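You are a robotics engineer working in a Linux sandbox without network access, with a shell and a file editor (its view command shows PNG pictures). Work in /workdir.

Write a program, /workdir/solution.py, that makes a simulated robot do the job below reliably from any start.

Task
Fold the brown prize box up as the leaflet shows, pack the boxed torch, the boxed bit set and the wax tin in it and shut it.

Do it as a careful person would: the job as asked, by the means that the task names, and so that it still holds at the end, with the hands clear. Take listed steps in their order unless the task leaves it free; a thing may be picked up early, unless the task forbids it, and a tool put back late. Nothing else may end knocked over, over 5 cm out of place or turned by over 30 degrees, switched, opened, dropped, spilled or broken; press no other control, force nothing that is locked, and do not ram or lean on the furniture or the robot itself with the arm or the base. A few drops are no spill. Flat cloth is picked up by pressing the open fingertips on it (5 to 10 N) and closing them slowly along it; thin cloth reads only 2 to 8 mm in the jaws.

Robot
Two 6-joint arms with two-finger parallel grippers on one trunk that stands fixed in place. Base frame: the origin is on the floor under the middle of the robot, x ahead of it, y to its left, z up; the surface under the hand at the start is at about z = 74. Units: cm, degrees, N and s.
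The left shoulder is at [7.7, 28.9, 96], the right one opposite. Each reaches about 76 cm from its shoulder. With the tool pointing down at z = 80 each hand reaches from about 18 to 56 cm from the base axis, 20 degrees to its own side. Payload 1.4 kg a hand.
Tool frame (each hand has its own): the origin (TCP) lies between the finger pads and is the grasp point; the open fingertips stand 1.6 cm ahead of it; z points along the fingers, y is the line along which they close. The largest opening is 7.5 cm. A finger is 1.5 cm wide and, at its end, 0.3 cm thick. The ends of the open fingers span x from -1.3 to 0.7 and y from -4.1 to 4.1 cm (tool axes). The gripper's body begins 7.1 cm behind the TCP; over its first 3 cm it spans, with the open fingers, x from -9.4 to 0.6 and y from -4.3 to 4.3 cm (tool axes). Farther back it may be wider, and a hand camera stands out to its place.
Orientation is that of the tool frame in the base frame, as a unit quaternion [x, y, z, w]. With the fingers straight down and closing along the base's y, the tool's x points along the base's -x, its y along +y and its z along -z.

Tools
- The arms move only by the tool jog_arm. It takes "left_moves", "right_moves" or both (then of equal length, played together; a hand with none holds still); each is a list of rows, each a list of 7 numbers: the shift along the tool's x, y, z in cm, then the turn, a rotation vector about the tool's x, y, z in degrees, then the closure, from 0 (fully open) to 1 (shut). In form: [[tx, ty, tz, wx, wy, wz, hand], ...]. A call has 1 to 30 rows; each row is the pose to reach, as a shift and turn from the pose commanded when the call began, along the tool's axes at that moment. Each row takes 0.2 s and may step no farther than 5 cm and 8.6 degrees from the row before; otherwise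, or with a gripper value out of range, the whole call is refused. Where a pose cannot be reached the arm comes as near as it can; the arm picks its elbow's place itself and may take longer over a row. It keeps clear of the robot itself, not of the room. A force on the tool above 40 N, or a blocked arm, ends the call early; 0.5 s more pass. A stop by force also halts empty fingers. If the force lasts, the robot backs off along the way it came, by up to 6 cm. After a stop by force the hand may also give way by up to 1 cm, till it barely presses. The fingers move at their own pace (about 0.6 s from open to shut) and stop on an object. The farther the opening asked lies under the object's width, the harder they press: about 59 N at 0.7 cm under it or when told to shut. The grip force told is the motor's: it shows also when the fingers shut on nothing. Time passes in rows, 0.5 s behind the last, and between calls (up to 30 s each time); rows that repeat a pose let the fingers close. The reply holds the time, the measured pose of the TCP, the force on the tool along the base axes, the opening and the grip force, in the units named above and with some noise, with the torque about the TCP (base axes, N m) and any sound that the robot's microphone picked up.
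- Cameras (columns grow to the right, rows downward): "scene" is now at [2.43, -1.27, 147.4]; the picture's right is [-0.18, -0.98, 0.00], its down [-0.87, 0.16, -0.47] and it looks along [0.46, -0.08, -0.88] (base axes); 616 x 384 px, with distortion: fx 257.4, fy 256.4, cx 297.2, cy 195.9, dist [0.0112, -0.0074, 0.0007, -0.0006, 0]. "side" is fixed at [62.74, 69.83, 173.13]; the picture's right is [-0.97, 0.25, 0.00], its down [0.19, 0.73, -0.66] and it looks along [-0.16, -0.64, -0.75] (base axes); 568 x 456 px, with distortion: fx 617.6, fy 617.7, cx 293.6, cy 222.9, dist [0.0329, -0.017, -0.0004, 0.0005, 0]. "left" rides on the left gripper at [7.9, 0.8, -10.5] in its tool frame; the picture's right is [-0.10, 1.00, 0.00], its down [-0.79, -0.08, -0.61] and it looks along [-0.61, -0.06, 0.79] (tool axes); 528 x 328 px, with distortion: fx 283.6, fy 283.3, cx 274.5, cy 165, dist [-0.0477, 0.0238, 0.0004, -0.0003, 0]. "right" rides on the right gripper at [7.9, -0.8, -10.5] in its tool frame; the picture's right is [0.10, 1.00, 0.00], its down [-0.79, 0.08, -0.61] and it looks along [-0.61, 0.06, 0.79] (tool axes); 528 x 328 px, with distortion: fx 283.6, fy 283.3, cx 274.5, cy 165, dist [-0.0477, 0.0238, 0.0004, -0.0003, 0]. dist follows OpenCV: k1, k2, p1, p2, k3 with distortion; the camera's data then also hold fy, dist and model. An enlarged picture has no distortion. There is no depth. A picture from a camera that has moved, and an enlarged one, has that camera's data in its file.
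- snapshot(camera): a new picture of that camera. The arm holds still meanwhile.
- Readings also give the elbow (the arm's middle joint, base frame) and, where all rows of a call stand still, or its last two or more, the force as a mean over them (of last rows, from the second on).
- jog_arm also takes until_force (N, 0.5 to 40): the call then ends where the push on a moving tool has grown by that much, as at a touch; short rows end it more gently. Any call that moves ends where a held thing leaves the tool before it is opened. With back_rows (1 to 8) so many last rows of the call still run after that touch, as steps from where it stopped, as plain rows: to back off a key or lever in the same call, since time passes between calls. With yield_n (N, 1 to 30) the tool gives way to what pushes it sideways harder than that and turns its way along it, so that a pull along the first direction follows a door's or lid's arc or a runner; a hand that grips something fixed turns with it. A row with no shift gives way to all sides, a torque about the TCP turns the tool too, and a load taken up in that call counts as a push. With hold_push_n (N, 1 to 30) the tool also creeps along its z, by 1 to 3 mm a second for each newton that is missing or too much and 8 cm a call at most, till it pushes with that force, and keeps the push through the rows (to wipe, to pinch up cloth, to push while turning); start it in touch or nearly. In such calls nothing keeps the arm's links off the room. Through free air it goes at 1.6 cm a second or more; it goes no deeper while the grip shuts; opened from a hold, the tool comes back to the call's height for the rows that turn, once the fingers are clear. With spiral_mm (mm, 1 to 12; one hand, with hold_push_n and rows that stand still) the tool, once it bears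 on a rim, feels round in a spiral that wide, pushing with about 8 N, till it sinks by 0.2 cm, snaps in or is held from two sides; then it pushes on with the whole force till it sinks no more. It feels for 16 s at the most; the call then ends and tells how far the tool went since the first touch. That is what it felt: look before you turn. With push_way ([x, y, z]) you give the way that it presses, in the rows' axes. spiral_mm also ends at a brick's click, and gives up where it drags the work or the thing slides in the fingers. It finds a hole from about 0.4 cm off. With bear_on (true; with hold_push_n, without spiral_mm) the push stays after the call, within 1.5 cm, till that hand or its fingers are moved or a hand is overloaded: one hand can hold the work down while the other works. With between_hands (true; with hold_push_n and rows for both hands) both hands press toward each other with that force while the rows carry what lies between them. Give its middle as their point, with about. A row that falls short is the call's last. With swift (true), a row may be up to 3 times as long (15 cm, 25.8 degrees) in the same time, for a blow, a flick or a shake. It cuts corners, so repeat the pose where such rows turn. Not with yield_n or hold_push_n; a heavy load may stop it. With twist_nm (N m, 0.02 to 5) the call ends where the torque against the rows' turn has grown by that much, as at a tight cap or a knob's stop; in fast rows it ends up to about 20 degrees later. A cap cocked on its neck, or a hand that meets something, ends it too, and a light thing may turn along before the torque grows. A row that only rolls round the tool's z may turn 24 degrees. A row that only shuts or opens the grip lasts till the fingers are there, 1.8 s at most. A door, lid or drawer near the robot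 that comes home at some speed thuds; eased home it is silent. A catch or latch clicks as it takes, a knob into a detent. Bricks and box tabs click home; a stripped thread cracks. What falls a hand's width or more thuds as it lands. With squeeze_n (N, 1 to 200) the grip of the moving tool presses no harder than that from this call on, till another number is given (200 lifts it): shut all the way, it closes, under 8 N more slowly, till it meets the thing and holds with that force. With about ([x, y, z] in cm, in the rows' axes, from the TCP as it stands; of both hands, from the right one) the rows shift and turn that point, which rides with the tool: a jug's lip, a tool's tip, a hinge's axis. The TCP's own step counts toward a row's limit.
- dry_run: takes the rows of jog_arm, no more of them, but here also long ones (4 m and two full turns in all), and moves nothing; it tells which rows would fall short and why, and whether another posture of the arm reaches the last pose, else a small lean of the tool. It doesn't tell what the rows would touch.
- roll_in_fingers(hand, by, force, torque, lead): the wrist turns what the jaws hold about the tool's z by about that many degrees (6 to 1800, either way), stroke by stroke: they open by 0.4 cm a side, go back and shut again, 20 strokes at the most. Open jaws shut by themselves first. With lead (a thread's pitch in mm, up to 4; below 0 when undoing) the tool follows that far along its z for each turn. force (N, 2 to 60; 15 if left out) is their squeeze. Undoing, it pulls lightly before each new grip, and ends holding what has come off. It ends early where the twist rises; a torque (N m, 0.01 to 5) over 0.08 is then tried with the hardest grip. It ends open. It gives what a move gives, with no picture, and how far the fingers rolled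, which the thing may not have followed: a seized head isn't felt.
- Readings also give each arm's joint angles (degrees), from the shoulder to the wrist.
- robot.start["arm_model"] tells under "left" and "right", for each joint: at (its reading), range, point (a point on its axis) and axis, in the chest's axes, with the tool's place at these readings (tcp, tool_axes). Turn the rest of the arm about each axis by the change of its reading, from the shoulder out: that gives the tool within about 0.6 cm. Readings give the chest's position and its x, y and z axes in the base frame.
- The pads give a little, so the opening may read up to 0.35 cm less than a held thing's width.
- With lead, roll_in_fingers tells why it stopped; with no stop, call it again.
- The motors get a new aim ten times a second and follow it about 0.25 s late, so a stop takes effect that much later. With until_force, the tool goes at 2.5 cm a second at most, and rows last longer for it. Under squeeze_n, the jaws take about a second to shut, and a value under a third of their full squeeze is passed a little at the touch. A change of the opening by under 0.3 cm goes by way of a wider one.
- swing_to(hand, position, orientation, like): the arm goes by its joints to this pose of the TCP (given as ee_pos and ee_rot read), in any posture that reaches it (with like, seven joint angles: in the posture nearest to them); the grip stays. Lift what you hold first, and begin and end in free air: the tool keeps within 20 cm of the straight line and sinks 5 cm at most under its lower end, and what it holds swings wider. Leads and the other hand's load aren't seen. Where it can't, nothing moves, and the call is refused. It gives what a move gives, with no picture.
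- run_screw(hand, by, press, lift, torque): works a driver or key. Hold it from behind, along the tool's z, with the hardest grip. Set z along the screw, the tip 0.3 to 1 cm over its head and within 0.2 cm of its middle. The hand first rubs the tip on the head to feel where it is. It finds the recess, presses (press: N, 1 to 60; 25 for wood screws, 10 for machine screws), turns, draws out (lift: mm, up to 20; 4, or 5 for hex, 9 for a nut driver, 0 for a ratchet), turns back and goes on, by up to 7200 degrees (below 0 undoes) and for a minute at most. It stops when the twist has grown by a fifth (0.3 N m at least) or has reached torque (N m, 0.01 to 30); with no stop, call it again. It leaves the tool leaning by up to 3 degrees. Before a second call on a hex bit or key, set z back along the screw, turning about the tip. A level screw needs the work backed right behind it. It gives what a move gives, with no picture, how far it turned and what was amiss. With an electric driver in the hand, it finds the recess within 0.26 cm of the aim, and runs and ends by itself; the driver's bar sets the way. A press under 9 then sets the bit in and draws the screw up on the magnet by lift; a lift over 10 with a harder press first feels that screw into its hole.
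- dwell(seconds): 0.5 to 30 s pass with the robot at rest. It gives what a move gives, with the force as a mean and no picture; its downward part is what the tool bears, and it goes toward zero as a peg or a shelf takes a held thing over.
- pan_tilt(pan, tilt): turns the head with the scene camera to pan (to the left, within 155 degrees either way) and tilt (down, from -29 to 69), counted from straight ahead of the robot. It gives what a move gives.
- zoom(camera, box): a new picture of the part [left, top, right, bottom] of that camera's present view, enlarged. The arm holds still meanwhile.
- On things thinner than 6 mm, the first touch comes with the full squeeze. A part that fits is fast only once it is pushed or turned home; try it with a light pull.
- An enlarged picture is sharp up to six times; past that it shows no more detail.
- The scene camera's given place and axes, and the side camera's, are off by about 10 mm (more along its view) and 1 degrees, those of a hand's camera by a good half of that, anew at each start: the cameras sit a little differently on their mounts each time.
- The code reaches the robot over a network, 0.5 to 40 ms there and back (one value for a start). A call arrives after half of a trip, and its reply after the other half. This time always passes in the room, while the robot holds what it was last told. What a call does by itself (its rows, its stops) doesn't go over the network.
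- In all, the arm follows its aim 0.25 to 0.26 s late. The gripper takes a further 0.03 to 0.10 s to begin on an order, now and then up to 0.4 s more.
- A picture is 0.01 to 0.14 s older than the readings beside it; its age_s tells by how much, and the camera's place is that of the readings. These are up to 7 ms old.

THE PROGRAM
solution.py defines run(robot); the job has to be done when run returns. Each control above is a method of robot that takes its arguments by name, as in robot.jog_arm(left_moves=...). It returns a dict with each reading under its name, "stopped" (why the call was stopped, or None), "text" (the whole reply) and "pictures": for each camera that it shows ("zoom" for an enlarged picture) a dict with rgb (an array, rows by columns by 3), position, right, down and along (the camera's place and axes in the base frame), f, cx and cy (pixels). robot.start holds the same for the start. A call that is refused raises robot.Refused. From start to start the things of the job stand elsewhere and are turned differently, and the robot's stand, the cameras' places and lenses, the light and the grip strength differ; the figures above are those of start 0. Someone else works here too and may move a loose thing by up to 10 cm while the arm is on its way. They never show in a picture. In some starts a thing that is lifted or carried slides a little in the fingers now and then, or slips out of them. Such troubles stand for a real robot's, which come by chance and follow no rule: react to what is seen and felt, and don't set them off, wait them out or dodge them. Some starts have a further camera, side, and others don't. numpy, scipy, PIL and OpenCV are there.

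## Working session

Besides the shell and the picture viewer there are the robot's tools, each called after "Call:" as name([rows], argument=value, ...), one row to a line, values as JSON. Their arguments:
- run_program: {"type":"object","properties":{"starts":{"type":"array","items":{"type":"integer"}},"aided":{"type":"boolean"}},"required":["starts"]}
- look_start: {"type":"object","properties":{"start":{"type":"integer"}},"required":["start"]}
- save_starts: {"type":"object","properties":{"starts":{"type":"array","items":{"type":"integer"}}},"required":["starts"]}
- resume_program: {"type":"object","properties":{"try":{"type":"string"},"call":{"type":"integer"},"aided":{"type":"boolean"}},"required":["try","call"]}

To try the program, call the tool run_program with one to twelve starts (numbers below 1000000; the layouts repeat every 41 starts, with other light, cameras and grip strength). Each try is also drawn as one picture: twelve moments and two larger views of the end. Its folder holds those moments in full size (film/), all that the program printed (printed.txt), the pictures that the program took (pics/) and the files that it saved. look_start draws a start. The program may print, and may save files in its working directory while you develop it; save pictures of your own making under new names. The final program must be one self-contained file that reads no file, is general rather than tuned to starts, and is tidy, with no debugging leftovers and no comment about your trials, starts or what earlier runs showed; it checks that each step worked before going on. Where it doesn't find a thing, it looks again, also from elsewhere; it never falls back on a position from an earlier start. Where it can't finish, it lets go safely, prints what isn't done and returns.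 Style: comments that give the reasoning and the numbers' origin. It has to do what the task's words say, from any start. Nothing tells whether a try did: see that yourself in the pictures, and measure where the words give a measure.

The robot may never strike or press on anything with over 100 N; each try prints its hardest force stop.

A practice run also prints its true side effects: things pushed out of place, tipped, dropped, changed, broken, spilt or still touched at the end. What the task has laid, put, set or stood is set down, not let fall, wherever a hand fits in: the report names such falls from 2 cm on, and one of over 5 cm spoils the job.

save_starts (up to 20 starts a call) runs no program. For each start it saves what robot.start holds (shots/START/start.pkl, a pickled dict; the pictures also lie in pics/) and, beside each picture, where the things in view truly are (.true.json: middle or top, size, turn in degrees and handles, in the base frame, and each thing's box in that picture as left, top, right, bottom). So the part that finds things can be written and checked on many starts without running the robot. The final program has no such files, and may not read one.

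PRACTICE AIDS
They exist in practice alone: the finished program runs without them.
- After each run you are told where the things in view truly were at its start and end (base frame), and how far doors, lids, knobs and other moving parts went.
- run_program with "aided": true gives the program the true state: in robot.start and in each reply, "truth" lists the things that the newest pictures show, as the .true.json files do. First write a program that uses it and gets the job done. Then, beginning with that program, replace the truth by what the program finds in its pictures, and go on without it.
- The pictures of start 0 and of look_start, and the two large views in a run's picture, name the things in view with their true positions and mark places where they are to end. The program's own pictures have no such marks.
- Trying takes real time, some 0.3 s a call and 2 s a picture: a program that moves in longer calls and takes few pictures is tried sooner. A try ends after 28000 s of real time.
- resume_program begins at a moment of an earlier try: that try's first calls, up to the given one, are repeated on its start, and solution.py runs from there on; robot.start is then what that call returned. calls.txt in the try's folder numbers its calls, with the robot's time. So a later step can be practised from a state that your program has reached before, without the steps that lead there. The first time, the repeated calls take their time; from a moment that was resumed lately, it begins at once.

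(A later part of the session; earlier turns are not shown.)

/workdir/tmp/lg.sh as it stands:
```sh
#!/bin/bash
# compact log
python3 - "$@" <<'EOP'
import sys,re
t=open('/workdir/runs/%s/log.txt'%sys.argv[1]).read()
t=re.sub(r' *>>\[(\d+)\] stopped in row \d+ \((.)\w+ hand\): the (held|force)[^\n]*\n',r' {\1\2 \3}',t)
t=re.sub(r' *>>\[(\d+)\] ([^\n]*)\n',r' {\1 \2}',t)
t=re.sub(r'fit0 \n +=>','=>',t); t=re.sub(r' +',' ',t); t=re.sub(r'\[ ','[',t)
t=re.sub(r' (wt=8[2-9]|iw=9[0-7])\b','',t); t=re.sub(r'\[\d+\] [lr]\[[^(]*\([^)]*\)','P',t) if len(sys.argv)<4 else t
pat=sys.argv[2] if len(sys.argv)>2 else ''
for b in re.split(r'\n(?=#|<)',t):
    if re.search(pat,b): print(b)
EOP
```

```bash
cd /workdir && cat src/40_rig.py; cat dev/harness.py
```

```text
# ------------------------------------------------------------------ moving

# Balls (x, y, z, radius) about the fingertips that cover a hand, measured on pictures:
# first both fingers, then camera, stalk, motor, plug and the plate that carries the fingers.
FINGER = [(0, -0.4, 0.4), (0, -1.5, 0.55), (-1.3, -1.5, 0.55), (0, -3, 0.6), (-1.4, -3, 0.6), (-2.8, -3, 0.6),
          (-0.3, -5, 0.9), (-2.5, -5, 0.8), (-4.8, -5, 0.7), (-0.6, -7.3, 1.3), (-4, -7.3, 1.2), (-8.3, -7.4, 1.2)]
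FINGER_BALLS = 2 * len(FINGER)
HAND_BALLS = np.array(
    [(x, side * (radius - 0.25), z, radius) for side in (-1, 1) for x, z, radius in FINGER]
    + [(7.9, 0, -12.4, 2.1), (4.5, 0, -13, 1.0), (1.5, 0, -13.5, 1.0), (-4.4, 0, -12.5, 3.2), (-4.4, 0, -16, 3.2),
       (-8.3, 0, -12.3, 2.2)] + [(x, y, -9.5, 1.7) for x in (-0.6, -4.4, -8.2) for y in (-3.1, 0, 3.1)])
ARM_GAP = 2.0       # the robot, reckoning without the calibration, refuses to bring its arms nearer
ROW_LIMIT = V(4.9, 8.5)


def arm_balls(arm, q, opening, errors=None):
    """Balls that cover hand, wrist and forearm."""
    errors = arm.errors if errors is None else errors
    joints, axis, tcp = arm.links(q + errors[:6])
    hand = HAND_BALLS[:, :3].copy()
    hand[:FINGER_BALLS, 1] += np.sign(hand[:FINGER_BALLS, 1]) * opening / 2
    centres = [(tcp @ TIP) @ hand, [joints[3], joints[3] + 4.5 * axis, joints[3] + 7 * axis],
               np.linspace(joints[2], joints[1], 7)]
    return np.c_[arm.stand(errors) @ np.vstack(centres), np.r_[HAND_BALLS[:, 3], 3.4, 3.4, 4.8, [3.8] * 7]]


def stop(pose, opening=None, force=(0, 0, 0), at=None):
    """A place on a path: fingertip pose, opening, and the force to exert at the point `at`."""
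    arm = np.zeros(3) if at is None else at - pose.p
    return pose, opening, np.r_[force, np.cross(arm, force)]


def jog_row(start, pose, opening):
    step = start.inv() @ pose
    return np.r_[step.p, to_rotvec(step.R), np.clip(1 - opening / FULL_OPENING, 0, 1)].tolist()


def in_step(paths):
    """The hands' paths row by row, the shorter one drawn out so that they end together."""
    count = max(len(path) for path in paths.values())
    return [{hand: path[k * len(path) // count] for hand, path in paths.items()} for k in range(count)]


class Rig:
    """The robot, moved and seen in true coordinates."""

    def __init__(self, robot):
        self.robot = robot
        self.arms = {hand: Arm(hand, robot.start) for hand in HANDS}
        self.lenses = {name: View(picture, camera_pose(picture)) for name, picture in robot.start["pictures"].items()}
        self.head_fix = Pose()          # from the head camera's given pose to its true one
        self.clicked = False

    def take(self, reply):
        for arm in self.arms.values():
            arm.read(reply)
        self.clicked |= bool(re.search(r"heard: .*click", reply["text"]))

    def in_small_steps(self, rows, limit=ROW_LIMIT):
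        steps = [{hand: (self.arms[hand].commanded, None) for hand in rows[0]}]
        for row in rows:
            last = steps[-1]
            parts = int(np.max([last[hand][0].gap(row[hand][0]) / limit for hand in row])) + 1
            steps += [{hand: (last[hand][0].toward(pose, share), opening) for hand, (pose, opening) in row.items()}
                      for share in np.arange(1, parts + 1) / parts]
        return steps[1:]

    def play(self, paths, carrying=False, **options):
        """Run joint paths {hand: [(joints, opening, push), ...]} together, a row each. Returns why
        the robot stopped or fell short, or None."""
        if min(joint_margin(q) for path in paths.values() for q, *_ in path) < 1.0:
            raise Trouble("a pose is out of reach")
        rows = [{hand: (self.arms[hand].lead(q, push), opening) for hand, (q, opening, push) in aims.items()}
                for aims in in_step(paths)]
        # Card that only passes between the fingers, or the jolt with which a meant push begins,
        # is no reason to give a stroke up.
        harmless = [] if carrying else ["left the tool"] * 4
        harmless += ["passed its limit"] * any(push.any() for path in paths.values() for *_, push in path)
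        while rows:
            rows, moves = self.in_small_steps(rows), {}
            for hand in rows[0]:
                arm = self.arms[hand]
                moves[hand + "_moves"] = [jog_row(arm.commanded, *row[hand]) for row in rows[:30]]
                arm.commanded, arm.asked_opening = rows[:30][-1][hand]
            reply = self.robot.jog_arm(**moves, **options)
            self.take(reply)
            why = reply["stopped"] or ("out of reach" if "out of reach" in reply["text"] else None)
            if not why:
                rows = rows[30:]
            elif excuse := next((words for words in harmless if words in why), None):
                harmless.remove(excuse)
                still = {hand: (arm.commanded, arm.asked_opening) for hand, arm in self.arms.items()}
                rows = [{**still, **row} for row in rows[int(re.search(r"\d+", why + " 1")[0]) - 1:] or rows[-1:]]
                for arm in self.arms.values():          # a stop ends the push of both hands
                    arm.commanded, arm.lost = arm.read_pose, True
                for hand in HANDS:
                    self.realign(hand)
                rows[:1] = self.in_small_steps(rows[:1], V(0.5, 2))         # taken up with a jolt, it would slip
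            else:
                for hand in HANDS if reply["stopped"] else paths:
                    self.arms[hand].resync()
                return why
        return None

    def dry_run(self, rows):
        """The hands that the robot would not let follow these rows of {hand: joints}."""
        moves = {}
        for hand in rows[0]:
            arm = self.arms[hand]
            moves[hand + "_moves"] = [jog_row(arm.commanded, arm.nominal_pose(row[hand]), 4) for row in rows]
        text = self.robot.dry_run(**moves)["text"]
        return [hand for hand in HANDS if hand + " hand would fall short" in text]

    def line(self, hand, stops, speed=10):
        """A joint path along straight lines through fingertip poses, at `speed` cm/s.
        Bare poses will do as stops."""
        arm = self.arms[hand]
        here, opening, push, path = arm.target, arm.asked_opening, arm.push, []
        for place in stops:
            there, wanted, load = stop(place) if isinstance(place, Pose) else place
            wanted = opening if wanted is None else wanted
            distance, angle = here.gap(there)
            distance = max(distance, abs(wanted - opening) / 2)
            rows = int(max(distance / min(0.2 * speed, 3), angle / min(6, 1.5 * speed),
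                           abs(load - push)[:3].max() / 3.6)) + 1
            for share in np.arange(1, rows + 1) / rows:
                path.append((arm.joints_for(here.toward(there, share)), opening + share * (wanted - opening),
                             push + share * (load - push)))
            here, opening, push = there, wanted, load
        return path

    def through(self, hand, postures, opening):
        """A path through these joint angles on which all joints turn evenly, easing in and out."""
        arm, path = self.arms[hand], []
        for start, end in zip([arm.aim] + postures, postures):
            poses = [arm.nominal_pose(q) for q in np.linspace(start, end, 5)]
            distance, angle = np.max([a.gap(b) for a, b in zip(poses, poses[1:])], 0) * 4
            rows = int(max(distance / 4.2, angle / 7.2)) + 1
            for share in np.minimum((np.arange(rows + 1) + 0.4) / rows, 1):
                path.append((start + share * (end - start), opening, np.zeros(6)))
        return path

    def run(self, paths, **options):
        why = self.play(paths, **options)
        if why:
            raise Trouble("a move was stopped (%s)" % why)

    def go(self, hand, *stops, speed=10, **options):
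        self.run({hand: self.line(hand, stops, speed)}, **options)

    def withdraw(self, hand, height, opening):
        """Stop pressing, wherever the hand has got to, and lift it straight up."""
        arm = self.arms[hand]
        arm.aim = in_range(arm.q)
        self.play({hand: [(arm.aim, opening, share * arm.push) for share in (0.7, 0.4, 0.1, 0, 0)]}, squeeze_n=200)
        self.play({hand: [(in_range(q), *rest) for q, *rest in self.line(hand, [arm.tip.shifted(V(0, 0, height))], 6)]})

    def realign(self, hand):
        """A stop shifts the pose that the robot counts rows from by an untold amount.
        A move to a pose given outright makes it known again."""
        arm = self.arms[hand]
        if arm.lost:
            with suppress(self.robot.Refused):
                self.take(self.robot.swing_to(hand=hand, position=arm.commanded.p.tolist(),
                                              orientation=Rotation.from_matrix(arm.commanded.R).as_quat().tolist()))
                arm.lost = False

    def wait(self, seconds):
        self.take(self.robot.dwell(seconds=seconds))

    def settle(self, *hands, tolerance=0.1):
        """Trim the command until the hands, in free air, are where they should be."""
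        for _ in range(3):
            off = [self.arms[hand] for hand in hands
                   if self.arms[hand].tip.gap(self.arms[hand].target)[0] > tolerance]
            if not off:
                return
            for arm in off:
                miss = arm.aim - arm.link_angles
                overshot = (miss * arm.heading < 0) & (abs(miss) > 0.12)
                arm.heading = np.where(overshot, np.sign(miss), arm.heading)
                arm.trim = np.clip(arm.trim + np.where(overshot, 0, miss), -1, 1)
            self.play({arm.name: [(arm.aim, arm.asked_opening, arm.push)] for arm in off})

    def hand_view(self, hand):
        arm = self.arms[hand]
        picture = self.robot.snapshot(camera=hand)["pictures"][hand]
        return View(picture, arm.true_camera(arm.link_angles, arm.errors))

    def head_view(self, points=None, margin=3):
        """The head camera's whole picture, or the part with these points and a margin, enlarged."""
        if points is None:
            picture = self.robot.snapshot(camera="scene")["pictures"]["scene"]
            self.lenses["scene"] = View(picture, camera_pose(picture))
        else:
            lens = self.lenses["scene"]
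            pose, size = self.head_fix @ lens.pose, V(*lens.rgb.shape[1::-1])
            uv = lens.project(points, pose)
            extent = np.ptp(uv, axis=0) + 2 * margin * lens.focal / (pose.inv() @ points)[:, 2].mean()
            half = size / 2 * np.clip((extent / size).max(), 1 / 6, 1)
            centre = np.clip((uv.min(0) + uv.max(0)) / 2, half, size - half)
            picture = self.robot.zoom(camera="scene", box=np.r_[centre - half, centre + half].tolist())["pictures"]["zoom"]
        return View(picture, self.head_fix @ camera_pose(picture))

# ================================================================== development harness
import pickle, glob, os, traceback, time as _time
np.set_printoptions(precision=2, suppress=True, linewidth=170)
import builtins
LOG=None
def print(*a,**k):
    builtins.print(*a,**{**k,"flush":True},file=LOG)
real_run=run
class Spy:
    def __init__(s, robot):
        s._r=robot; s.start=robot.start; s.Refused=robot.Refused; s.n=0; s.t=robot.start.get('time',0); s.truth={}; s.fresh=[]; s.note(robot.start)
    def note(s,r):
        s.t=r.get('time',s.t); s.last=r
        if r.get('truth'):
            s.fresh=r['truth']
            if not hasattr(s,'rich') or sum(t['name'].endswith(('side','front wall','back wall')) for t in s.fresh)>1: s.rich=s.fresh
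            for t in r['truth']: s.truth[t['name']]=t
    def __getattr__(s,name):
        f=getattr(s._r,name)
        def call(**k):
            r=f(**k); s.n+=1; s.note(r)
            if name in('jog_arm','dwell','swing_to'):
                for l in r['text'].split('\n'):
                    if not l.startswith(('time','left_','right_','chest','head pan','left joints allow','right joints allow','stops so far')): print(f'  >>[{s.n}]',l[:150])
            return r
        return call
def short(n): return ''.join(w[0] for w in n[16:].split()).upper()
def angles(spy):
    return ' '.join(f"{short(t['name'])}={t['now']:.0f}" for t in sorted(spy.fresh,key=lambda t:t['name']) if 'now' in t and abs(t['now'])>0.5 and t['name'].startswith('brown'))+' '+' '.join(f"box{t['centre']} {t['yaw']} {t['tilt']}" for t in spy.fresh if t['name']=='brown prize box')
def enc(o):
    if isinstance(o,View): return ('__obj__','View',enc({k:(v if k!='rgb' else v.shape) for k,v in vars(o).items() if k in('rgb','pose','focal','centre','dist','cast')}))
    if type(o).__module__==Pose.__module__ and hasattr(o,'__dict__'): return ('__obj__',type(o).__name__,enc(vars(o)))
    if isinstance(o,dict): return {k:enc(v) for k,v in o.items()}
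    if isinstance(o,list): return [enc(v) for v in o]
    if type(o) is tuple: return tuple(enc(v) for v in o)
    if isinstance(o,np.ndarray): return o.copy()
    return o
def dec(o):
    if type(o) is tuple and len(o)==3 and isinstance(o[0],str) and o[0]=='__obj__':
        x=object.__new__(globals()[o[1]]); x.__dict__.update(dec(o[2]))
        if o[1]=='View' and type(x.rgb) is tuple: x.rgb=np.zeros(x.rgb,np.uint8)
        return x
    if isinstance(o,dict): return {k:dec(v) for k,v in o.items()}
    if isinstance(o,list): return [dec(v) for v in o]
    if type(o) is tuple: return tuple(dec(v) for v in o)
    return o
STATES={}
def keep(job):
    r=job.robot; STATES[r.n]=dict(n=r.n,t=r.t,truth=dict(r.truth),key=[*job.arms['left'].read_pose.p,*job.arms['right'].read_pose.p],state=enc({k:v for k,v in vars(job).items() if k not in('robot','last_look')}))
def mark(job,name):
    keep(job); print(f'== {name}: call {job.robot.n} t {job.robot.t}')
def load_state(cls,robot,d):
    if isinstance(d,str): d=pickle.load(open(d,'rb'))
    job=object.__new__(cls); job.__dict__.update(dec(d['state'])); job.robot=robot; job._card=vars(job).get('card') or job._card; robot.n=d['n']; robot.truth={**d['truth'],**robot.truth}
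    if 'mock' in vars(robot._r):
        for h,a in job.arms.items(): robot._r.put(h,a.commanded.p,a.commanded.R)
    return job
def state_of(run,n):
    return pickle.load(open(glob.glob(f'/workdir/runs/{run:03d}_*/states.pkl')[0],'rb'))[n]
def resume(cls,robot):
    """find the logged state that matches robot.start"""
    if 'mock' in vars(robot._r): return load_state(cls,robot,state_of(*robot._r.at))
    key=V(*robot.start['left_ee_pos'],*robot.start['right_ee_pos'])
    for f in sorted(glob.glob('/workdir/runs/*/index.pkl'))[::-1]:
        hits=[n for n,t,k in pickle.load(open(f,'rb')) if -0.06<robot.start['time']-t<1.5 and abs(key-k).max()<0.15]
        if hits:
            print('resumed',f.split('/')[-2],hits[-1]); return load_state(cls,robot,pickle.load(open(f.replace('index','states'),'rb'))[hits[-1]])
    raise Exception('no state')
def run(robot):
    global LOG
    if not hasattr(robot,'mock') or 'mock' not in vars(robot): LOG=open('log.txt','w')
    robot=Spy(robot); t0=_time.time()
    try: script(robot)
    finally:
        pickle.dump(STATES,open('states.pkl','wb')); pickle.dump([(n,d['t'],d['key']) for n,d in STATES.items()],open('index.pkl','wb'))
        builtins.print(f'end call {robot.n} t {robot.t} cpu {_time.process_time():.0f}')
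def peek(job,tag,at=(0,0,2),w=40,cam='side'):
    if cam in HANDS: job.hand_view(cam)
    elif cam in job.lenses:
        L=job.lenses[cam]; P=job.card.pose@V(*at); c=L.project(P); size=V(*L.rgb.shape[1::-1]); h=size/size[0]*w/2*L.focal[0]/(L.pose.inv()@P)[2]
        c=np.clip(c,h,size-h); im=job.robot.zoom(camera=cam,box=[float(v) for v in (*(c-h),*(c+h))])["pictures"]["zoom"]["rgb"]; cv2.imwrite(f"peek_{job.robot.n:04d}.png",cv2.putText(im[...,::-1].copy(),str(job.robot.n),(4,22),0,0.8,(0,255,255),2))
    B=job.card.pose.inv(); keep(job)
    print(f'[{job.robot.n}]',tag,*[f"{h[0]}{(B@a.tip).p.round(1)}e{(B.R@(a.tip.p-a.target.p)).round(1)}o{a.opening:.1f}F{(B.R@a.felt).round().astype(int)}" for h,a in job.arms.items() if abs(a.aim-a.parked).max()>3 and (a.push[2]>-15 or a.opening>0.3)],brief(true_card(job.robot.truth.values()),job.card) if job.robot.truth else '')
def true_box(job):
    t=job.robot.truth['brown prize box']; return on_table(*t['centre'][:2],t['yaw']-180)
def now(job,n): return job.robot.truth['brown prize box '+n]['now']
TN=lambda n:'brown prize box '+n.replace('near','right').replace('far','left').replace('wing','lid wing')
def true_card(things,old=None):
    T={t['name']:t for t in things}; ang=dict(old.angles) if old else {}
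    ang.update({n:T[TN(n)]['now'] for n in PANELS if TN(n) in T})
    c=Card(Pose(),ang); src=[];dst=[]
    for n,p in PANELS.items():
        k='brown prize box' if n=='floor' else TN(n)
        if k in T and (n in('floor','near side','far side','front wall','back wall') or TN(p.parent) in T and n in('lid','near front ear','far front ear','near back ear','far back ear')): src.append((c.frame[n]@((p.low+p.high)/2))[:2]); dst.append(T[k]['centre'][:2])
    src=np.array(src);dst=np.array(dst); a=src-src.mean(0);b=dst-dst.mean(0)
    yaw=atan2((a[:,0]*b[:,1]-a[:,1]*b[:,0]).sum(),(a*b).sum()); p=dst.mean(0)-RZ(yaw)[:2,:2]@src.mean(0)
    return Card(on_table(*p,yaw),ang)
def brief(c,old=None): return f"({c.pose.p[0]:.1f},{c.pose.p[1]:.1f},{c.pose.yaw:.1f}) "+' '.join(f"{''.join(w[0] for w in n.split()) if 'wing' not in n else n[0]+'W'}={a:.0f}" for n,a in c.angles.items() if abs(a-(old.angles[n] if old else 0))>1.5)
VIEWS=[]
class Logged:
    def take(s,r):
        super().take(r); keep(s)
    @property
    def mock(s): return 'mock' in vars(s.robot._r)
    def log_view(s,v,cam):
        if not s.mock:
            keep(s); pickle.dump(dict(n=s.robot.n,cam=cam,rgb=v.rgb,focal=v.focal,centre=v.centre,dist=v.dist,p=v.pose.p,R=v.pose.R,fresh=s.robot.fresh),open(f'view_{s.robot.n:04d}.pkl','wb'))
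        return v
    def head_view(s,*a,**k): return s.log_view(super().head_view(*a,**k),'scene')
    def hand_view(s,h): return s.log_view(super().hand_view(h),h)
    def peek(s,at=(0,0,3),w=36,cam='side'):
        if not s.mock: peek(s,'',at,w,cam)
    def note(s,tag,hand,*names):
        a=s.arms[hand]; print(f"{tag}:"+','.join(f"{s.robot.truth[TN(n)]['now']:.0f}" if TN(n) in s.robot.truth else '' for n in dict.fromkeys(names))+(f"/{a.opening:.1f}" if a.push[2]<-15 else 'e%.1f,%.1f'%tuple((s.card.crease[names[0]].R.T@(a.tip.p-a.target.p))[::2])),end=' ')
    def noted(s,best):
        B=s.card.pose.inv(); print('<%.2f'%best[0],*[f"{k.hand[0]}{(B@k.stops[1][0].p)[:2].round().astype(int)}z{(-10*B.R@k.stops[1][0].R[:,2])[:2].round().astype(int)}" for k in best[1:]],end='> ')
    def note_cal(s,arm,shots,offs): print('cal',arm.name,*['%d/%.1f'%(len(o),np.sqrt(np.mean(o**2))) for o in offs],arm.errors[:9].round(1))
    def note_fit(s,m): print('fit%.0f'%m,end=' ')
    def note_gain(s,g): print('gain%.1f'%g*int(g>0.3),end=' ')
    def note_grip(s,item,seen,arm): print('grip',arm.opening,seen and (seen.p-item.pose.p)[:2].round(1),end=' ')
    def note_trouble(s,e): print('TROUBLE',type(e).__name__,str(e)[:120]); s.summary+='!'+type(e).__name__[0]; s.peek()
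    def note_step(s,what,goal=None):
        keep(s); print(f'#{s.robot.n}',what.replace(' the',''),brief(Card(goal)) if goal else '',end=' ')
        s.summary+=' '+what[:2]+''.join(w[0] for w in what.split()[2:]).upper()
    summary=''
    def observe(s,*g):
        super().observe(*g); print(f'\n   => [{s.robot.n} {s.robot.t:.0f}s]',brief(s.card,g[-1]),end=' ')
        if s.robot.truth:
            c=Card(true_card(s.robot.rich,s.card).pose,true_card(s.robot.truth.values(),s.card).angles)
            if not hasattr(s,'fix'): s.fix=s.card.pose@c.pose.inv()
            print('T',brief(Card(s.fix@c.pose,c.angles),s.card),end=' ')
        if 40<s.card.lid_turn<80: print(*[(s.card.pose.inv()@i.pose).p[:2].round(1) for i in s.items],end='')
        print(); keep(s)
def true_items(job):
    for it in job.items:
        t=job.robot.truth.get(it.name)
        if t: it.pose=job.fix@Pose(t['centre'],RZ(t['yaw']))
def upgrade(job):
    job.card=Card(job.box); job.backdrop=job.box@Pose((15.7,0,0)); job.fix=job.box@true_card(job.robot.truth.values()).pose.inv()
    job.items=[i.at(None) for i in ITEMS]; true_items(job)
    for a in job.arms.values(): a.push=np.zeros(6); a.parked=V(a.side*25,-20,112,70,0,0)
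def tight(job):
    L=job.lenses['side']; uv=L.project(job.card.corners); size=V(*L.rgb.shape[1::-1])
    return [float(v) for v in (*np.clip(uv.min(0)-8,0,size),*np.clip(uv.max(0)+8,0,size))]
```

```bash
cd /workdir && ls runs | tail -5; bash tmp/lg.sh 076_start3 | cut -c1-900
```

```text
073_start2
074_start2
075_start2
076_start3
076_start4
cal left 136/0.4 80/0.6 174/0.3 172/0.6 187/0.5 61/0.6 127/0.3 115/0.4 96/0.4 88/0.6 74/0.9 101/0.5 [-0.3 0.1 0.6 0.2 0.6 0.7 1.6 -0.8 -0.3]
=> [37 60s] (45.6,-10.0,-16.1) T (45.6,-10.0,-16.1) 
cal right 125/0.5 94/0.4 74/0.6 115/0.5 83/0.7 141/0.5 111/0.5 121/0.6 145/0.3 146/0.6 139/0.4 108/0.5 [0.3 0.3 0.9 -4.6 -0.7 1.5 -0.1 -0.8 -0.1]
=> [64 117s] (45.6,-10.1,-16.1) T (45.6,-10.0,-16.1) 
room [63.73 1.89 74. ] -3.9947857800940656 [28.9 -9.71 74. ] -0.9947857800940657 -47 20.512904291100938
<0.80 r[-9 0]z[-1 0]> #65 move to (42.5,-11.5,-4.0) <1.00 l[-4 3]z[0 0] r[0 -19]z[0 0]> => [74 132s] (44.2,-11.6,-10.5) T (44.2,-11.6,-10.4) 
#74 lift near side <0.79 r[-9 0]z[-1 0]> | sq:0/6.4 9:19/6.3 | sq:5/6.5 14:33/6.2 | sq:14/6.3 14:42/5.9 => [100 181s] (44.2,-11.6,-10.3) ns=19 T (44.3,-11.6,-10.5) 
<0.13 r[-10 0]z[-2 -5]> #101 move to (42.5,-10.0,-4.0) <1.00 l[-5 3]z[0 0] r[0 -19]z[0 0]> => [110 197s] (43.4,-10.2,-7.1) T (43.5,-10.2,-7.4) 
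#110 bend near side <0.13 r[-10 0]z[-2 -5]> 0.34:65e-0.1,0.0 0.22:125e0.8,0.3 => [121 228s] (43.7,-9.8,-7.6) ns=71 T (43.7,-9.8,-7.5) 
<0.75 r[9 0]z[1 0]> #122 move to (38.0,-10.0,-4.0) <1.00 l[-4 3]z[0 0] r[0 -19]z[0 0]> => [131 246s] (39.4,-10.0,-6.3) T (39.5,-10.0,-6.3) 
#131 lift far side <0.74 r[9 0]z[1 0]> | sq:0/6.7 9:20/6.6 | sq:7/6.0 14:34/5.7 | sq:16/5.6 14:37/4.2 | sq:15/5.2 14:35/4.2 => [165 307s] (37.3,-9.9,-3.2) ns=74 fs=11 T (37.3,-9.9,-3.2) ns=71 fs=16 
#165 bend far side <0.49 r[10 0]z[1 0]> 0.19:84e0.5,-0.5 0.19:142e0.4,-0.2 => [176 333s] (37.1,-9.7,-3.5) fs=82 T (37.1,-9.7,-3.5) ns=70 
#176 bend near front ear <0.67 r[-9 11]z[-1 -3] l[5 14]z[2 5]> held:144,80e-0.2,-0.0 => [188 367s] (37.1,-9.7,-3.4) ns=77 nfe=81 T (37.1,-9.7,-3.4) ns=70 nfe=83 
#188 bend far front ear <0.43 l[9 11]z[1 3] r[-5 -18]z[0 0]> held:102,78e0.0,0.1 => [199 397s] (37.2,-9.7,-3.6) ns=80 ffe=57 T (37.1,-9.7,-3.6) ns=70 nfe=83 fs=78 
#199 bend far front ear <0.80 l[7 11]z[1 3] r[0 -18]z[0 0]> held:151,72e0.3,-1.1 => [210 422s] (37.4,-9.7,-3.8) fs=80 ffe=85 T (37.1,-9.7,-3.6) ns=70 nfe=83 fs=72 ffe=87 
#210 crease inner wall <0.32 l[-2 13]z[0 1] r[4 -6]z[2 -6]> |:5,3,3e0.3,-0.1 |:9,9,8e0.2,-0.3 |:4,3,2e0.3,-0.3 |:9,9,8e0.3,-0.4 |:0,-0,-0e3.8,0.0 |:4,2,2e0.3,-0.4 |:9,9,8e0.3,-0.3 |:0,-0,-0e3.6,0.2 |:4,2,2e0.3,-0.4 |:9,9,8e0.2,-0.4 |:0,0,0e3.4,-0.0 |:4,2,1e0.3,-0.5 |:9,8,8e0.2,-0.5 |:0,-0,-0e3.5,0.3 |:4,2,2e0.3,-0.4 |:9,8,8e0.2,-0.4 |:14,12,11e-0.3,-1.0 :88,8,5e0.2,0.0 :21,12,85e-0.0,-0.6 => [255 513s] (37.3,-9.6,-2.9) fw=40 wt=7 iw=47 T (37.0,-9.6,-2.2) wt=3 ns=70 nfe=83 fs=72 ffe=87 
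#255 roll front wall <0.46 l[0 7]z[-6 0] r[7 7]z[3 -5]> <0.88 l[0 13]z[0 6] r[-4 -4]z[-2 -6]> :92,5,60,98e-0.0,-0.2 0:95,7,65,104,71e-0.1,0.1 9:95,11,76,109,75/3.7 9:94,14,79,110,78/3.4 9:93,10,90,107,80/2.9 6:90,29,126,90,86/2.0 2:91,46,124,90,86e0.0,-1.2 {299l held} {303 heard: click, click}0.8:90,83,97e-0.2,-0.7 => [311 587s] (36.5,-9.2,-1.9) fw=90 wt=90 ns=90 nfe=90 fs=90 ffe=90 T (36.6,-9.2,-2.0) 
<0.51 r[-9 -11]z[0 0] l[5 7]z[6 5]> #312 move to (36.5,-7.0,16.0) <1.00 l[-9 0]z[0 0]> => [319 605s] (36.7,-7.5,15.8) T (36.7,-7.4,15.6) 
#319 bend near back ear <0.51 r[-9 -11]z[0 0] l[5 7]z[6 5]> held:149,89e0.0,0.1 => [331 638s] (36.6,-7.5,15.5) nbe=84 T (36.7,-7.5,15.4) nbe=86 
#331 bend far back ear <0.43 r[9 -11]z[0 0] l[0 7]z[1 3]> held:102,89e-0.3,-0.1 => [342 672s] (36.7,-7.6,15.5) fbe=56 T (36.8,-7.7,15.4) nbe=86 fbe=58 
#342 bend far back ear <0.70 r[7 -11]z[-4 -4] l[5 7]z[0 0]> held:162,89e0.3,-0.8 => [353 697s] (36.7,-7.7,15.6) fbe=90 T (36.8,-7.7,15.4) nbe=86 fbe=94 
#353 lift near wing <0.82 r[-8 -19]z[-1 0]> | sq:0/6.8 {363r force}9:1/4.1 | sq:1/6.8 {371r force}9:22/5.5 | sq:4/6.8 {379r force}9:26/5.5 | sq:7/6.3 9:31/6.1 => [394 762s] (36.9,-7.7,15.8) nW=10 T (36.9,-7.7,15.8) nbe=86 nW=12 fbe=94 
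#394 lift near wing <0.78 r[-8 -19]z[-1 0]> | sq:12/6.4 14:50/5.8 => [409 788s] (36.9,-7.7,15.7) nW=24 T (36.9,-7.8,15.7) nbe=86 fbe=94 
#409 bend near wing <0.55 r[-9 -21]z[-3 3]> 0.19:72e0.1,0.2 0.19:126e0.6,0.2 => [420 814s] (37.1,-7.8,15.7) nW=73 T (37.1,-7.8,15.8) nbe=86 fbe=93 
#420 lift far wing <0.75 r[8 -19]z[1 0]> | sq:0/6.5 9:24/6.3 | sq:8/6.5 14:43/5.8 => [443 851s] (37.2,-7.8,15.8) fW=20 T (37.2,-7.8,15.8) nbe=86 fbe=93 
#443 bend far wing <0.65 r[9 -19]z[1 0]> 0.22:83e0.5,-0.2 0.22:134e0.3,-0.1 => [454 879s] (37.3,-7.7,15.4) fW=77 T (37.4,-7.7,15.4) nbe=86 nW=72 fbe=93 
#454 lift lid flap <0.78 r[0 -26]z[0 -1]> | sq:0/6.5 9:24/6.3 | sq:8/6.5 14:44/6.0 => [477 914s] (37.3,-7.6,15.5) lf=19 T (37.3,-7.6,15.5) nW=72 fbe=93 
#477 bend lid flap <0.55 r[-2 -27]z[0 -3]> 0.22:71e0.4,-0.1 0.21:141e0.6,-0.0 => [488 937s] (37.4,-7.6,15.5) lf=82 T (37.5,-7.6,15.5) nW=72 fbe=93 
#488 lift lid <0.94 r[9 -19]z[0 -2] l[0 3]z[-1 3]> P nW=72 fbe=93 fW=89
=> [500 970s] (37.5,-7.6,15.9) bw=15 l=3 T (37.6,-7.6,15.8) bw=18 l=-1 nW=72 fbe=93 
#500 raise back wall <0.40 r[-3 -27]z[0 -2] l[5 3]z[4 4]> :18,-1e0.1,0.1 :18,-1e0.1,0.0 :18,5e0.2,-0.0 :18,10e0.1,0.1 :62,7e-0.1,-0.4 :82,7e0.3,-0.1 :91,20e-0.2,-0.1 P bw=91 l=20 nbe=92 nW=72 fbe=93
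=> [518 1008s] (37.4,-7.6,14.8) bw=41 l=13 nbe=86 T (37.6,-7.6,15.6) bw=50 l=8 nW=72 fbe=93 [28.8 13.3] [17.2 15.7] [7.8 21.1]
#518 pack boxed torch <0.70 l[29 13]z[-5 2]> grip 3.15 [-0.1 0. ] P bw=45 l=8 nW=72 fbe=93
fit6 
 => [531 1029s] (37.4,-7.5,14.7) T (37.4,-7.5,14.8) bw=45 l=8 nW=72 fbe=93 [0.2 2.2] [17.1 15.7] [7.7 21.1]
#531 pack boxed bit set <1.00 l[17 16]z[0 0]> grip 4.14 [-0.1 0. ] P bw=45 l=8 nW=72 fbe=93
fit7 
 => [544 1052s] (37.4,-7.5,14.7) T (37.4,-7.5,14.8) bw=45 l=8 nW=72 fbe=93 [0.1 2.2] [-2.8 -3.7] [7.7 21.1]
#544 pack wax tin <0.70 l[8 21]z[-3 -4]> grip 4.59 [0.2 -0.1] P bw=45 l=8 nW=72 fbe=93
fit10 
 => [557 1076s] (37.4,-7.5,14.7) T (37.4,-7.5,14.8) bw=45 l=8 nW=72 fbe=93 [0.2 2.2] [-2.7 -3.8] [4.4 -4.6]
#557 shut lid <0.64 r[-7 -4]z[1 -8] l[11 -2]z[1 6]> <0.84 r[-3 -21]z[-2 -5] l[-5 7]z[1 3]> :45,8,72,77e0.0,-0.1 :45,8,72,77e0.1,0.1 :66,10,72,77e0.2,-0.2 :81,11,72,77e0.2,-0.0 :91,21,72,77e0.1,-0.1 :91,38,72,77e-0.0,-0.0 :91,38,72,77e0.1,-0.2 :91,36,72,77e0.1,0.0 :91,37,72,77e0.1,0.1 P bw=91 l=37 nbe=91 nW=72 fbe=93
P bw=91 l=39 nbe=91 nW=72 fbe=93
P bw=91 l=37 nbe=91 nW=82 fbe=93 fW=96
P bw=91 l=60 nbe=90 nW=86 fbe=93 fW=95
<0.80 l[0 6]z[0 3] r[-3 -2]z[-2 -6]> <0.76 r[0 -9]z[0 -6] l[0 6]z[0 3]> P bw=91 l=59 nbe=90 fbe=93
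P bw=91 lf=86 nbe=90 fbe=93
P l=69 lf=104 nbe=90 fbe=93
P l=84 lf=108 nbe=90 fbe=93
P l=83 lf=104 nbe=90 fbe=93
P bw=91 l=92 lf=88 nbe=91 fbe=93
=> [606 1150s] (36.8,-6.6,14.1) bw=91 l=86 lf=90 nbe=90 nW=95 fW=90 T (36.9,-6.6,13.7) l=92 lf=88 nW=86 fbe=93 fW=87 
```

```bash
cd /workdir && bash tmp/lg.sh 076_start4 | cut -c1-900; nproc
```

```text
cal left 172/0.6 125/0.7 99/0.6 83/0.5 90/0.9 105/0.9 156/0.5 124/0.4 108/0.3 96/0.5 170/0.5 [-1.2 -0.3 1.1 2. 1.8 0.9 2.4 -0.1 -0.4]
=> [37 61s] (39.5,-6.0,0.9) T (39.5,-6.0,0.9) 
cal right 92/0.5 120/0.3 91/0.6 112/0.4 98/0.5 90/0.5 78/0.3 90/0.2 111/0.4 114/0.3 73/0.8 123/0.4 [-0.7 0.5 1.6 0.8 0.3 1.2 1.4 0.2 -0.2]
=> [65 115s] (39.5,-6.0,0.9) T (39.5,-6.0,0.9) 
room [66.3 19.78 74. ] -5.04098198419479 [27.7 -5.79 74. ] -1.04098198419479 -47 32.222516062291646
<0.80 r[-9 0]z[-1 0]> #66 move to (41.0,-10.0,-4.0) <1.00 l[-4 3]z[0 0] r[0 -19]z[0 0]> => [75 129s] (40.8,-9.4,-2.0) T (40.9,-9.5,-2.2) 
#75 lift near side <0.80 r[-9 0]z[-1 0]> | sq:0/7.0 9:22/6.8 | sq:7/6.8 14:38/6.4 | sq:18/6.6 14:49/6.0 => [102 179s] (40.9,-9.4,-2.0) ns=21 T (40.9,-9.4,-2.2) ns=24 
#102 bend near side <0.37 r[-10 0]z[-2 -5]> {107r held}0.38:70e-0.7,-0.6 0.19:134e0.1,-0.6 => [116 212s] (40.9,-9.1,-2.4) ns=76 nbe=3 T (41.0,-9.1,-2.6) nbe=-0 
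#116 lift far side <0.74 r[9 0]z[1 0]> | sq:1/6.9 9:21/6.7 | sq:7/6.6 14:34/6.3 | sq:14/6.4 14:31/4.4 | sq:16/5.2 14:38/4.2 => [147 270s] (39.1,-9.2,-0.5) fs=14 T (39.1,-9.2,-0.6) nbe=-0 fs=17 
#147 bend far side <0.55 r[10 0]z[1 0]> 0.24:84e0.3,-0.3 0.19:143e0.3,-0.1 => [158 301s] (39.2,-9.1,-0.4) fs=84 T (39.2,-9.1,-0.4) nbe=-0 
#158 bend near front ear <0.74 r[-9 11]z[-1 -3] l[5 14]z[2 5]> held:144,82e-0.1,-0.1 => [170 335s] (39.2,-9.1,-0.4) nfe=85 T (39.2,-9.1,-0.3) nfe=83 nbe=-0 
#170 bend far front ear <0.43 l[9 11]z[1 3] r[-5 -18]z[0 0]> held:102,80e0.1,0.2 => [181 365s] (39.2,-9.1,-0.4) ns=73 fs=81 ffe=59 T (39.2,-9.2,-0.4) ns=76 nfe=83 nbe=-0 fs=79 ffe=58 
#181 bend far front ear <0.78 l[7 11]z[-1 3] r[-5 -4]z[0 0]> held:149,75e-0.1,-0.9 => [192 390s] (39.2,-9.1,-0.4) fs=78 ffe=85 T (39.2,-9.1,-0.4) ns=76 nfe=83 nbe=-0 fs=75 
#192 crease inner wall <0.32 l[-2 13]z[0 1] r[4 -6]z[1 -6]> |:5,3,2e0.4,-0.2 |:9,9,8e0.4,-0.3 |:5,4,3e0.4,-0.1 |:9,9,8e0.4,-0.3 |:0,-0,0e3.8,0.3 |:5,3,3e0.5,-0.1 |:10,9,8e0.4,-0.3 |:0,0,0e3.9,0.3 |:5,3,3e0.5,-0.2 |:10,10,8e0.5,-0.2 |:15,13,12e0.0,-0.8 :83,12,7e0.2,0.4 :17,15,86e0.3,-0.5 => [225 461s] (39.1,-9.1,0.7) fw=39 iw=51 T (39.1,-9.2,0.7) fw=37 wt=6 iw=48 ns=75 nfe=83 nbe=-0 fs=75 
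#225 roll front wall <0.52 l[0 7]z[-6 0] r[7 7]z[3 -7]> <0.94 l[0 13]z[0 6] r[-4 -4]z[-1 -3]> :86,9,59,88e-0.1,0.0 0:85,13,82,88,75e-0.4,-0.5 0:92,12,85,98,77/3.6 2:91,19,109,91,82/3.5 1:91,23,111,91,83/2.8 0:89,31,115,89,84e0.5,-0.4 0:90,40,118,90,86e0.4,-0.2 {255l held}0.8:90,70,110e0.0,-0.1 {269 heard: click, click}0.8:90,83,97e-0.0,0.0 => [277 541s] (39.0,-9.1,0.7) fw=90 wt=90 ns=90 nfe=90 fs=90 ffe=90 T (39.0,-9.0,0.8) nbe=-0 
<0.49 r[-8 -11]z[0 0] l[0 7]z[2 2]> #278 move to (36.5,-7.0,16.0) <1.00 l[-9 0]z[0 0]> => [285 559s] (36.6,-7.1,15.4) nbe=0 T (36.6,-7.0,15.3) 
#285 bend near back ear <0.49 r[-9 -11]z[0 0] l[0 7]z[2 2]> held:102,89e-0.1,0.1 => [296 588s] (36.6,-7.2,15.5) nbe=56 T (36.6,-7.1,15.3) nbe=58 
#296 bend near back ear <0.81 r[-7 -11]z[0 -3] l[0 7]z[0 0]> held:169,89e0.4,-1.0 => [307 612s] (36.6,-7.2,15.4) nbe=80 T (36.6,-7.2,15.1) nbe=98 
#307 bend far back ear <0.43 r[9 -11]z[0 0] l[-5 7]z[1 3]> held:102,89e-0.3,-0.2 => [318 642s] (36.5,-7.3,15.4) fbe=57 T (36.5,-7.3,15.2) nbe=98 
#318 bend far back ear <0.71 r[7 -11]z[-2 -2] l[5 7]z[0 0]> held:153,89e-0.1,-0.5 => [329 667s] (36.5,-7.3,15.5) fbe=86 T (36.6,-7.3,15.3) nbe=98 fbe=88 
#329 lift near wing <0.82 r[-8 -19]z[-1 0]> | sq:0/6.6 9:25/6.4 | sq:9/6.7 14:47/6.2 => [349 705s] (36.5,-7.4,15.2) nW=22 T (36.5,-7.4,15.1) nbe=98 fbe=88 
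#349 bend near wing <0.68 r[-9 -19]z[-3 0]> 0.65:46e-1.0,-0.3 0.19:126e0.4,0.4 => [360 736s] (36.5,-7.5,15.2) nW=73 T (36.5,-7.5,15.1) nbe=98 fbe=88 
#360 lift far wing <0.75 r[8 -19]z[1 0]> | sq:1/6.4 9:25/6.2 | sq:10/6.6 14:44/6.0 => [381 771s] (36.4,-7.4,14.9) fW=20 T (36.4,-7.4,14.8) nbe=98 fbe=88 
#381 bend far wing <0.75 r[9 -19]z[2 0]> 0.35:73e0.0,-0.2 0.27:134e0.2,-0.1 => [392 799s] (36.5,-7.3,14.9) fW=78 T (36.5,-7.3,14.7) nbe=98 fbe=88 
#392 lift lid flap <0.78 r[0 -26]z[0 -1]> | sq:0/6.7 9:25/6.5 | sq:9/6.2 14:45/5.7 => [412 832s] (36.4,-7.0,15.0) lf=16 T (36.4,-6.9,14.9) lf=21 nbe=98 fbe=88 
#412 bend lid flap <0.56 r[-2 -27]z[0 -3]> 0.3:67e0.1,-0.2 0.24:141e0.3,-0.1 => [423 859s] (36.2,-7.0,15.3) lf=84 T (36.2,-7.0,15.1) lf=81 nbe=98 fbe=88 
#423 lift lid <0.94 r[9 -22]z[0 -3] l[-4 3]z[-3 2]> P bw=44 l=5 lf=81 nbe=98 fbe=88 fW=86
=> [435 891s] (36.3,-6.9,16.9) bw=14 T (36.4,-6.8,16.5) bw=16 l=-1 lf=81 nbe=98 fbe=88 
#435 raise back wall <0.28 r[0 -28]z[0 -2] l[4 3]z[5 4]> :16,-1e0.0,0.1 :16,-1e0.2,-0.2 :16,6e0.3,-0.1 :16,11e-0.2,0.0 :60,8e-0.4,0.0 :80,7e0.1,-0.2 :91,15e-0.5,-0.2 P bw=91 l=16 lf=81 nbe=98 fbe=97
=> [453 929s] (35.9,-6.7,13.6) bw=45 l=4 T (36.3,-6.8,16.6) bw=53 lf=81 nbe=98 fbe=88 [29.7 26.4] [23.2 20.4] [8.4 29.9]
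#453 pack boxed torch <0.85 l[30 26]z[-3 0]> grip 3.16 [-0.3 -0.1] P lf=81 nbe=98 fbe=88
fit5 
 => [467 955s] (35.9,-6.7,13.7) T (36.0,-6.7,14.2) lf=81 nbe=98 fbe=88 [-1.6 1.7] [20.8 20.7] [8.4 29.9]
#467 pack boxed bit set <1.00 l[20 21]z[0 0]> grip 4.16 [-0.2 -0.1] P lf=81 nbe=98 fbe=88
fit4 
 => [480 978s] (35.9,-6.7,13.7) T (36.0,-6.7,14.2) lf=81 nbe=98 fbe=88 [-1.5 1.7] [2.7 -2.9] [8.5 29.9]
#480 pack wax tin <0.52 l[8 30]z[-2 1]> grip 4.56 [0.1 0.1] P lf=81 nbe=98 fbe=88
fit8 
 => [493 1004s] (36.0,-6.7,13.7) T (36.0,-6.7,14.2) lf=81 nbe=96 fbe=88 [-1.6 1.7] [2.6 -2.9] [-4.4 -4.3]
#493 shut lid <0.64 r[-7 -4]z[1 -8] l[11 -2]z[1 6]> <0.85 r[-3 -22]z[0 -5] l[-5 7]z[1 3]> :44,4,72,77e-0.0,-0.0 :44,4,72,77e0.0,-0.0 :65,6,72,77e-0.0,0.2 :83,7,72,77e0.3,-0.0 :91,20,72,77e-0.0,-0.1 :91,38,72,77e-0.1,-0.1 :91,38,72,77e-0.1,-0.4 :91,37,72,77e-0.0,-0.1 :91,36,72,77e-0.1,0.2 P bw=91 l=36 lf=81 nbe=96 fbe=94 fW=77
P bw=91 l=39 lf=81 nbe=96 fbe=94
P bw=91 l=39 lf=81 nbe=96 nW=83 fbe=94 fW=94
P bw=91 l=61 lf=81 nbe=96 nW=86 fbe=93 fW=95
<0.80 l[0 6]z[0 3] r[-3 -1]z[0 -6]> <0.76 r[0 -9]z[0 -6] l[0 6]z[0 3]> P bw=91 l=61 lf=81 nbe=96 fbe=90
P bw=91 nbe=96 fbe=90
P bw=91 l=68 lf=112 nbe=96 fbe=90
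P bw=91 l=81 lf=113 nbe=96 fbe=90
P l=80 lf=103 nbe=96 fbe=90
P bw=91 l=92 lf=89 nbe=96 fbe=91
=> [542 1076s] (35.4,-6.1,13.4) bw=93 l=85 lf=90 nbe=86 nW=95 fW=90 T (35.4,-5.9,13.6) bw=91 l=92 nbe=96 nW=86 fbe=91 fW=87 

2
```

```bash
cd /workdir && cat tmp/ed.py && cat dev/e1.py && grep -n "felt" src/*.py && sed -n 1,30p src/10_geom.py && grep -n "def card_evidence" -A14 src/30_vision.py
```

```text
"""usage: with ed('src/x.py') as f: f.rep(a,b); f.between(a,b,new)  -- failures are reported, the rest is still written"""
class ed:
    def __init__(s,p): s.p='/workdir/'+p; s.s=open(s.p).read()
    def __enter__(s): return s
    def __exit__(s,*a): open(s.p,'w').write(s.s)
    def rep(s,a,b):
        if a not in s.s: print('MISSING',s.p,a[:70])
        s.s=s.s.replace(a,b)
    def between(s,a,b,new):
        i=s.s.find(a); k=len(s.s) if b is None else s.s.find(b,i+1)
        if i<0 or k<0: print('MISSING',s.p,a[:50] if i<0 else b[:50]); open('/workdir/tmp/lost.txt','w').write(new); return
        s.s=s.s[:i]+new+s.s[k:]
class Dev(Logged,Job):
    def next_step(s):
        st=super().next_step()
        return None if st and re.search(STOP,st[0]) else st
def script(robot):
    job=resume(Dev,robot); job.tries=Counter(); job.wary=False; job.summary=''
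    try: job.work()
    except (Trouble,robot.Refused) as e: job.summary+=' GAVE UP '+str(e); job.let_go()
    finally: builtins.print(job.summary)
STOP='xxx'
MOST_TRIES=3
src/20_arm.py:145:    def felt(self):
import re
from collections import Counter
from contextlib import suppress
from itertools import product

import cv2
import numpy as np
from scipy.optimize import least_squares
from scipy.spatial.distance import cdist
from scipy.spatial.transform import Rotation

TABLE = 74.0                    # height of the table top, from the robot's description
HANDS = ("left", "right")


def other(hand):
    return HANDS[hand == "left"]


class Trouble(Exception):
    """A step did not work; the text says which."""


# ------------------------------------------------------------------ geometry

def V(*numbers):
    return np.array(numbers, float)


def unit(v):
73:    def card_evidence(self):
74-        """1 where the picture is brown and -1 where it is grey; 0 where it is dark or of another colour."""
75-        red, green, blue = np.moveaxis(self.smooth, -1, 0)
76-        share = self.brown / (red + 5)
77-        vivid = (green < 0.5 * red / np.sqrt(self.cast)) | (share < -0.5) | (green > 1.4 * red / np.sqrt(self.cast))
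78-        return (np.clip((share - 0.27) / 0.12, -1, 1) * np.clip((red - 15) / 30, 0, 1) * ~vivid).astype(np.float32)
79-
80-    def project(self, points, pose=None):
81-        d = (pose or self.pose).inv() @ points
82-        x, y = np.moveaxis(d[..., :2] / np.maximum(d[..., 2:], 1e-3), -1, 0)
83-        k1, k2, p1, p2, k3 = self.dist
84-        r = np.minimum(x * x + y * y, 2.5)          # the lens formula folds back far outside the picture
85-        gain = 1 + r * (k1 + r * (k2 + r * k3))
86-        bent = np.stack([x * gain + 2 * p1 * x * y + p2 * (r + 2 * x * x),
87-                         y * gain + 2 * p2 * x * y + p1 * (r + 2 * y * y)], -1)
```

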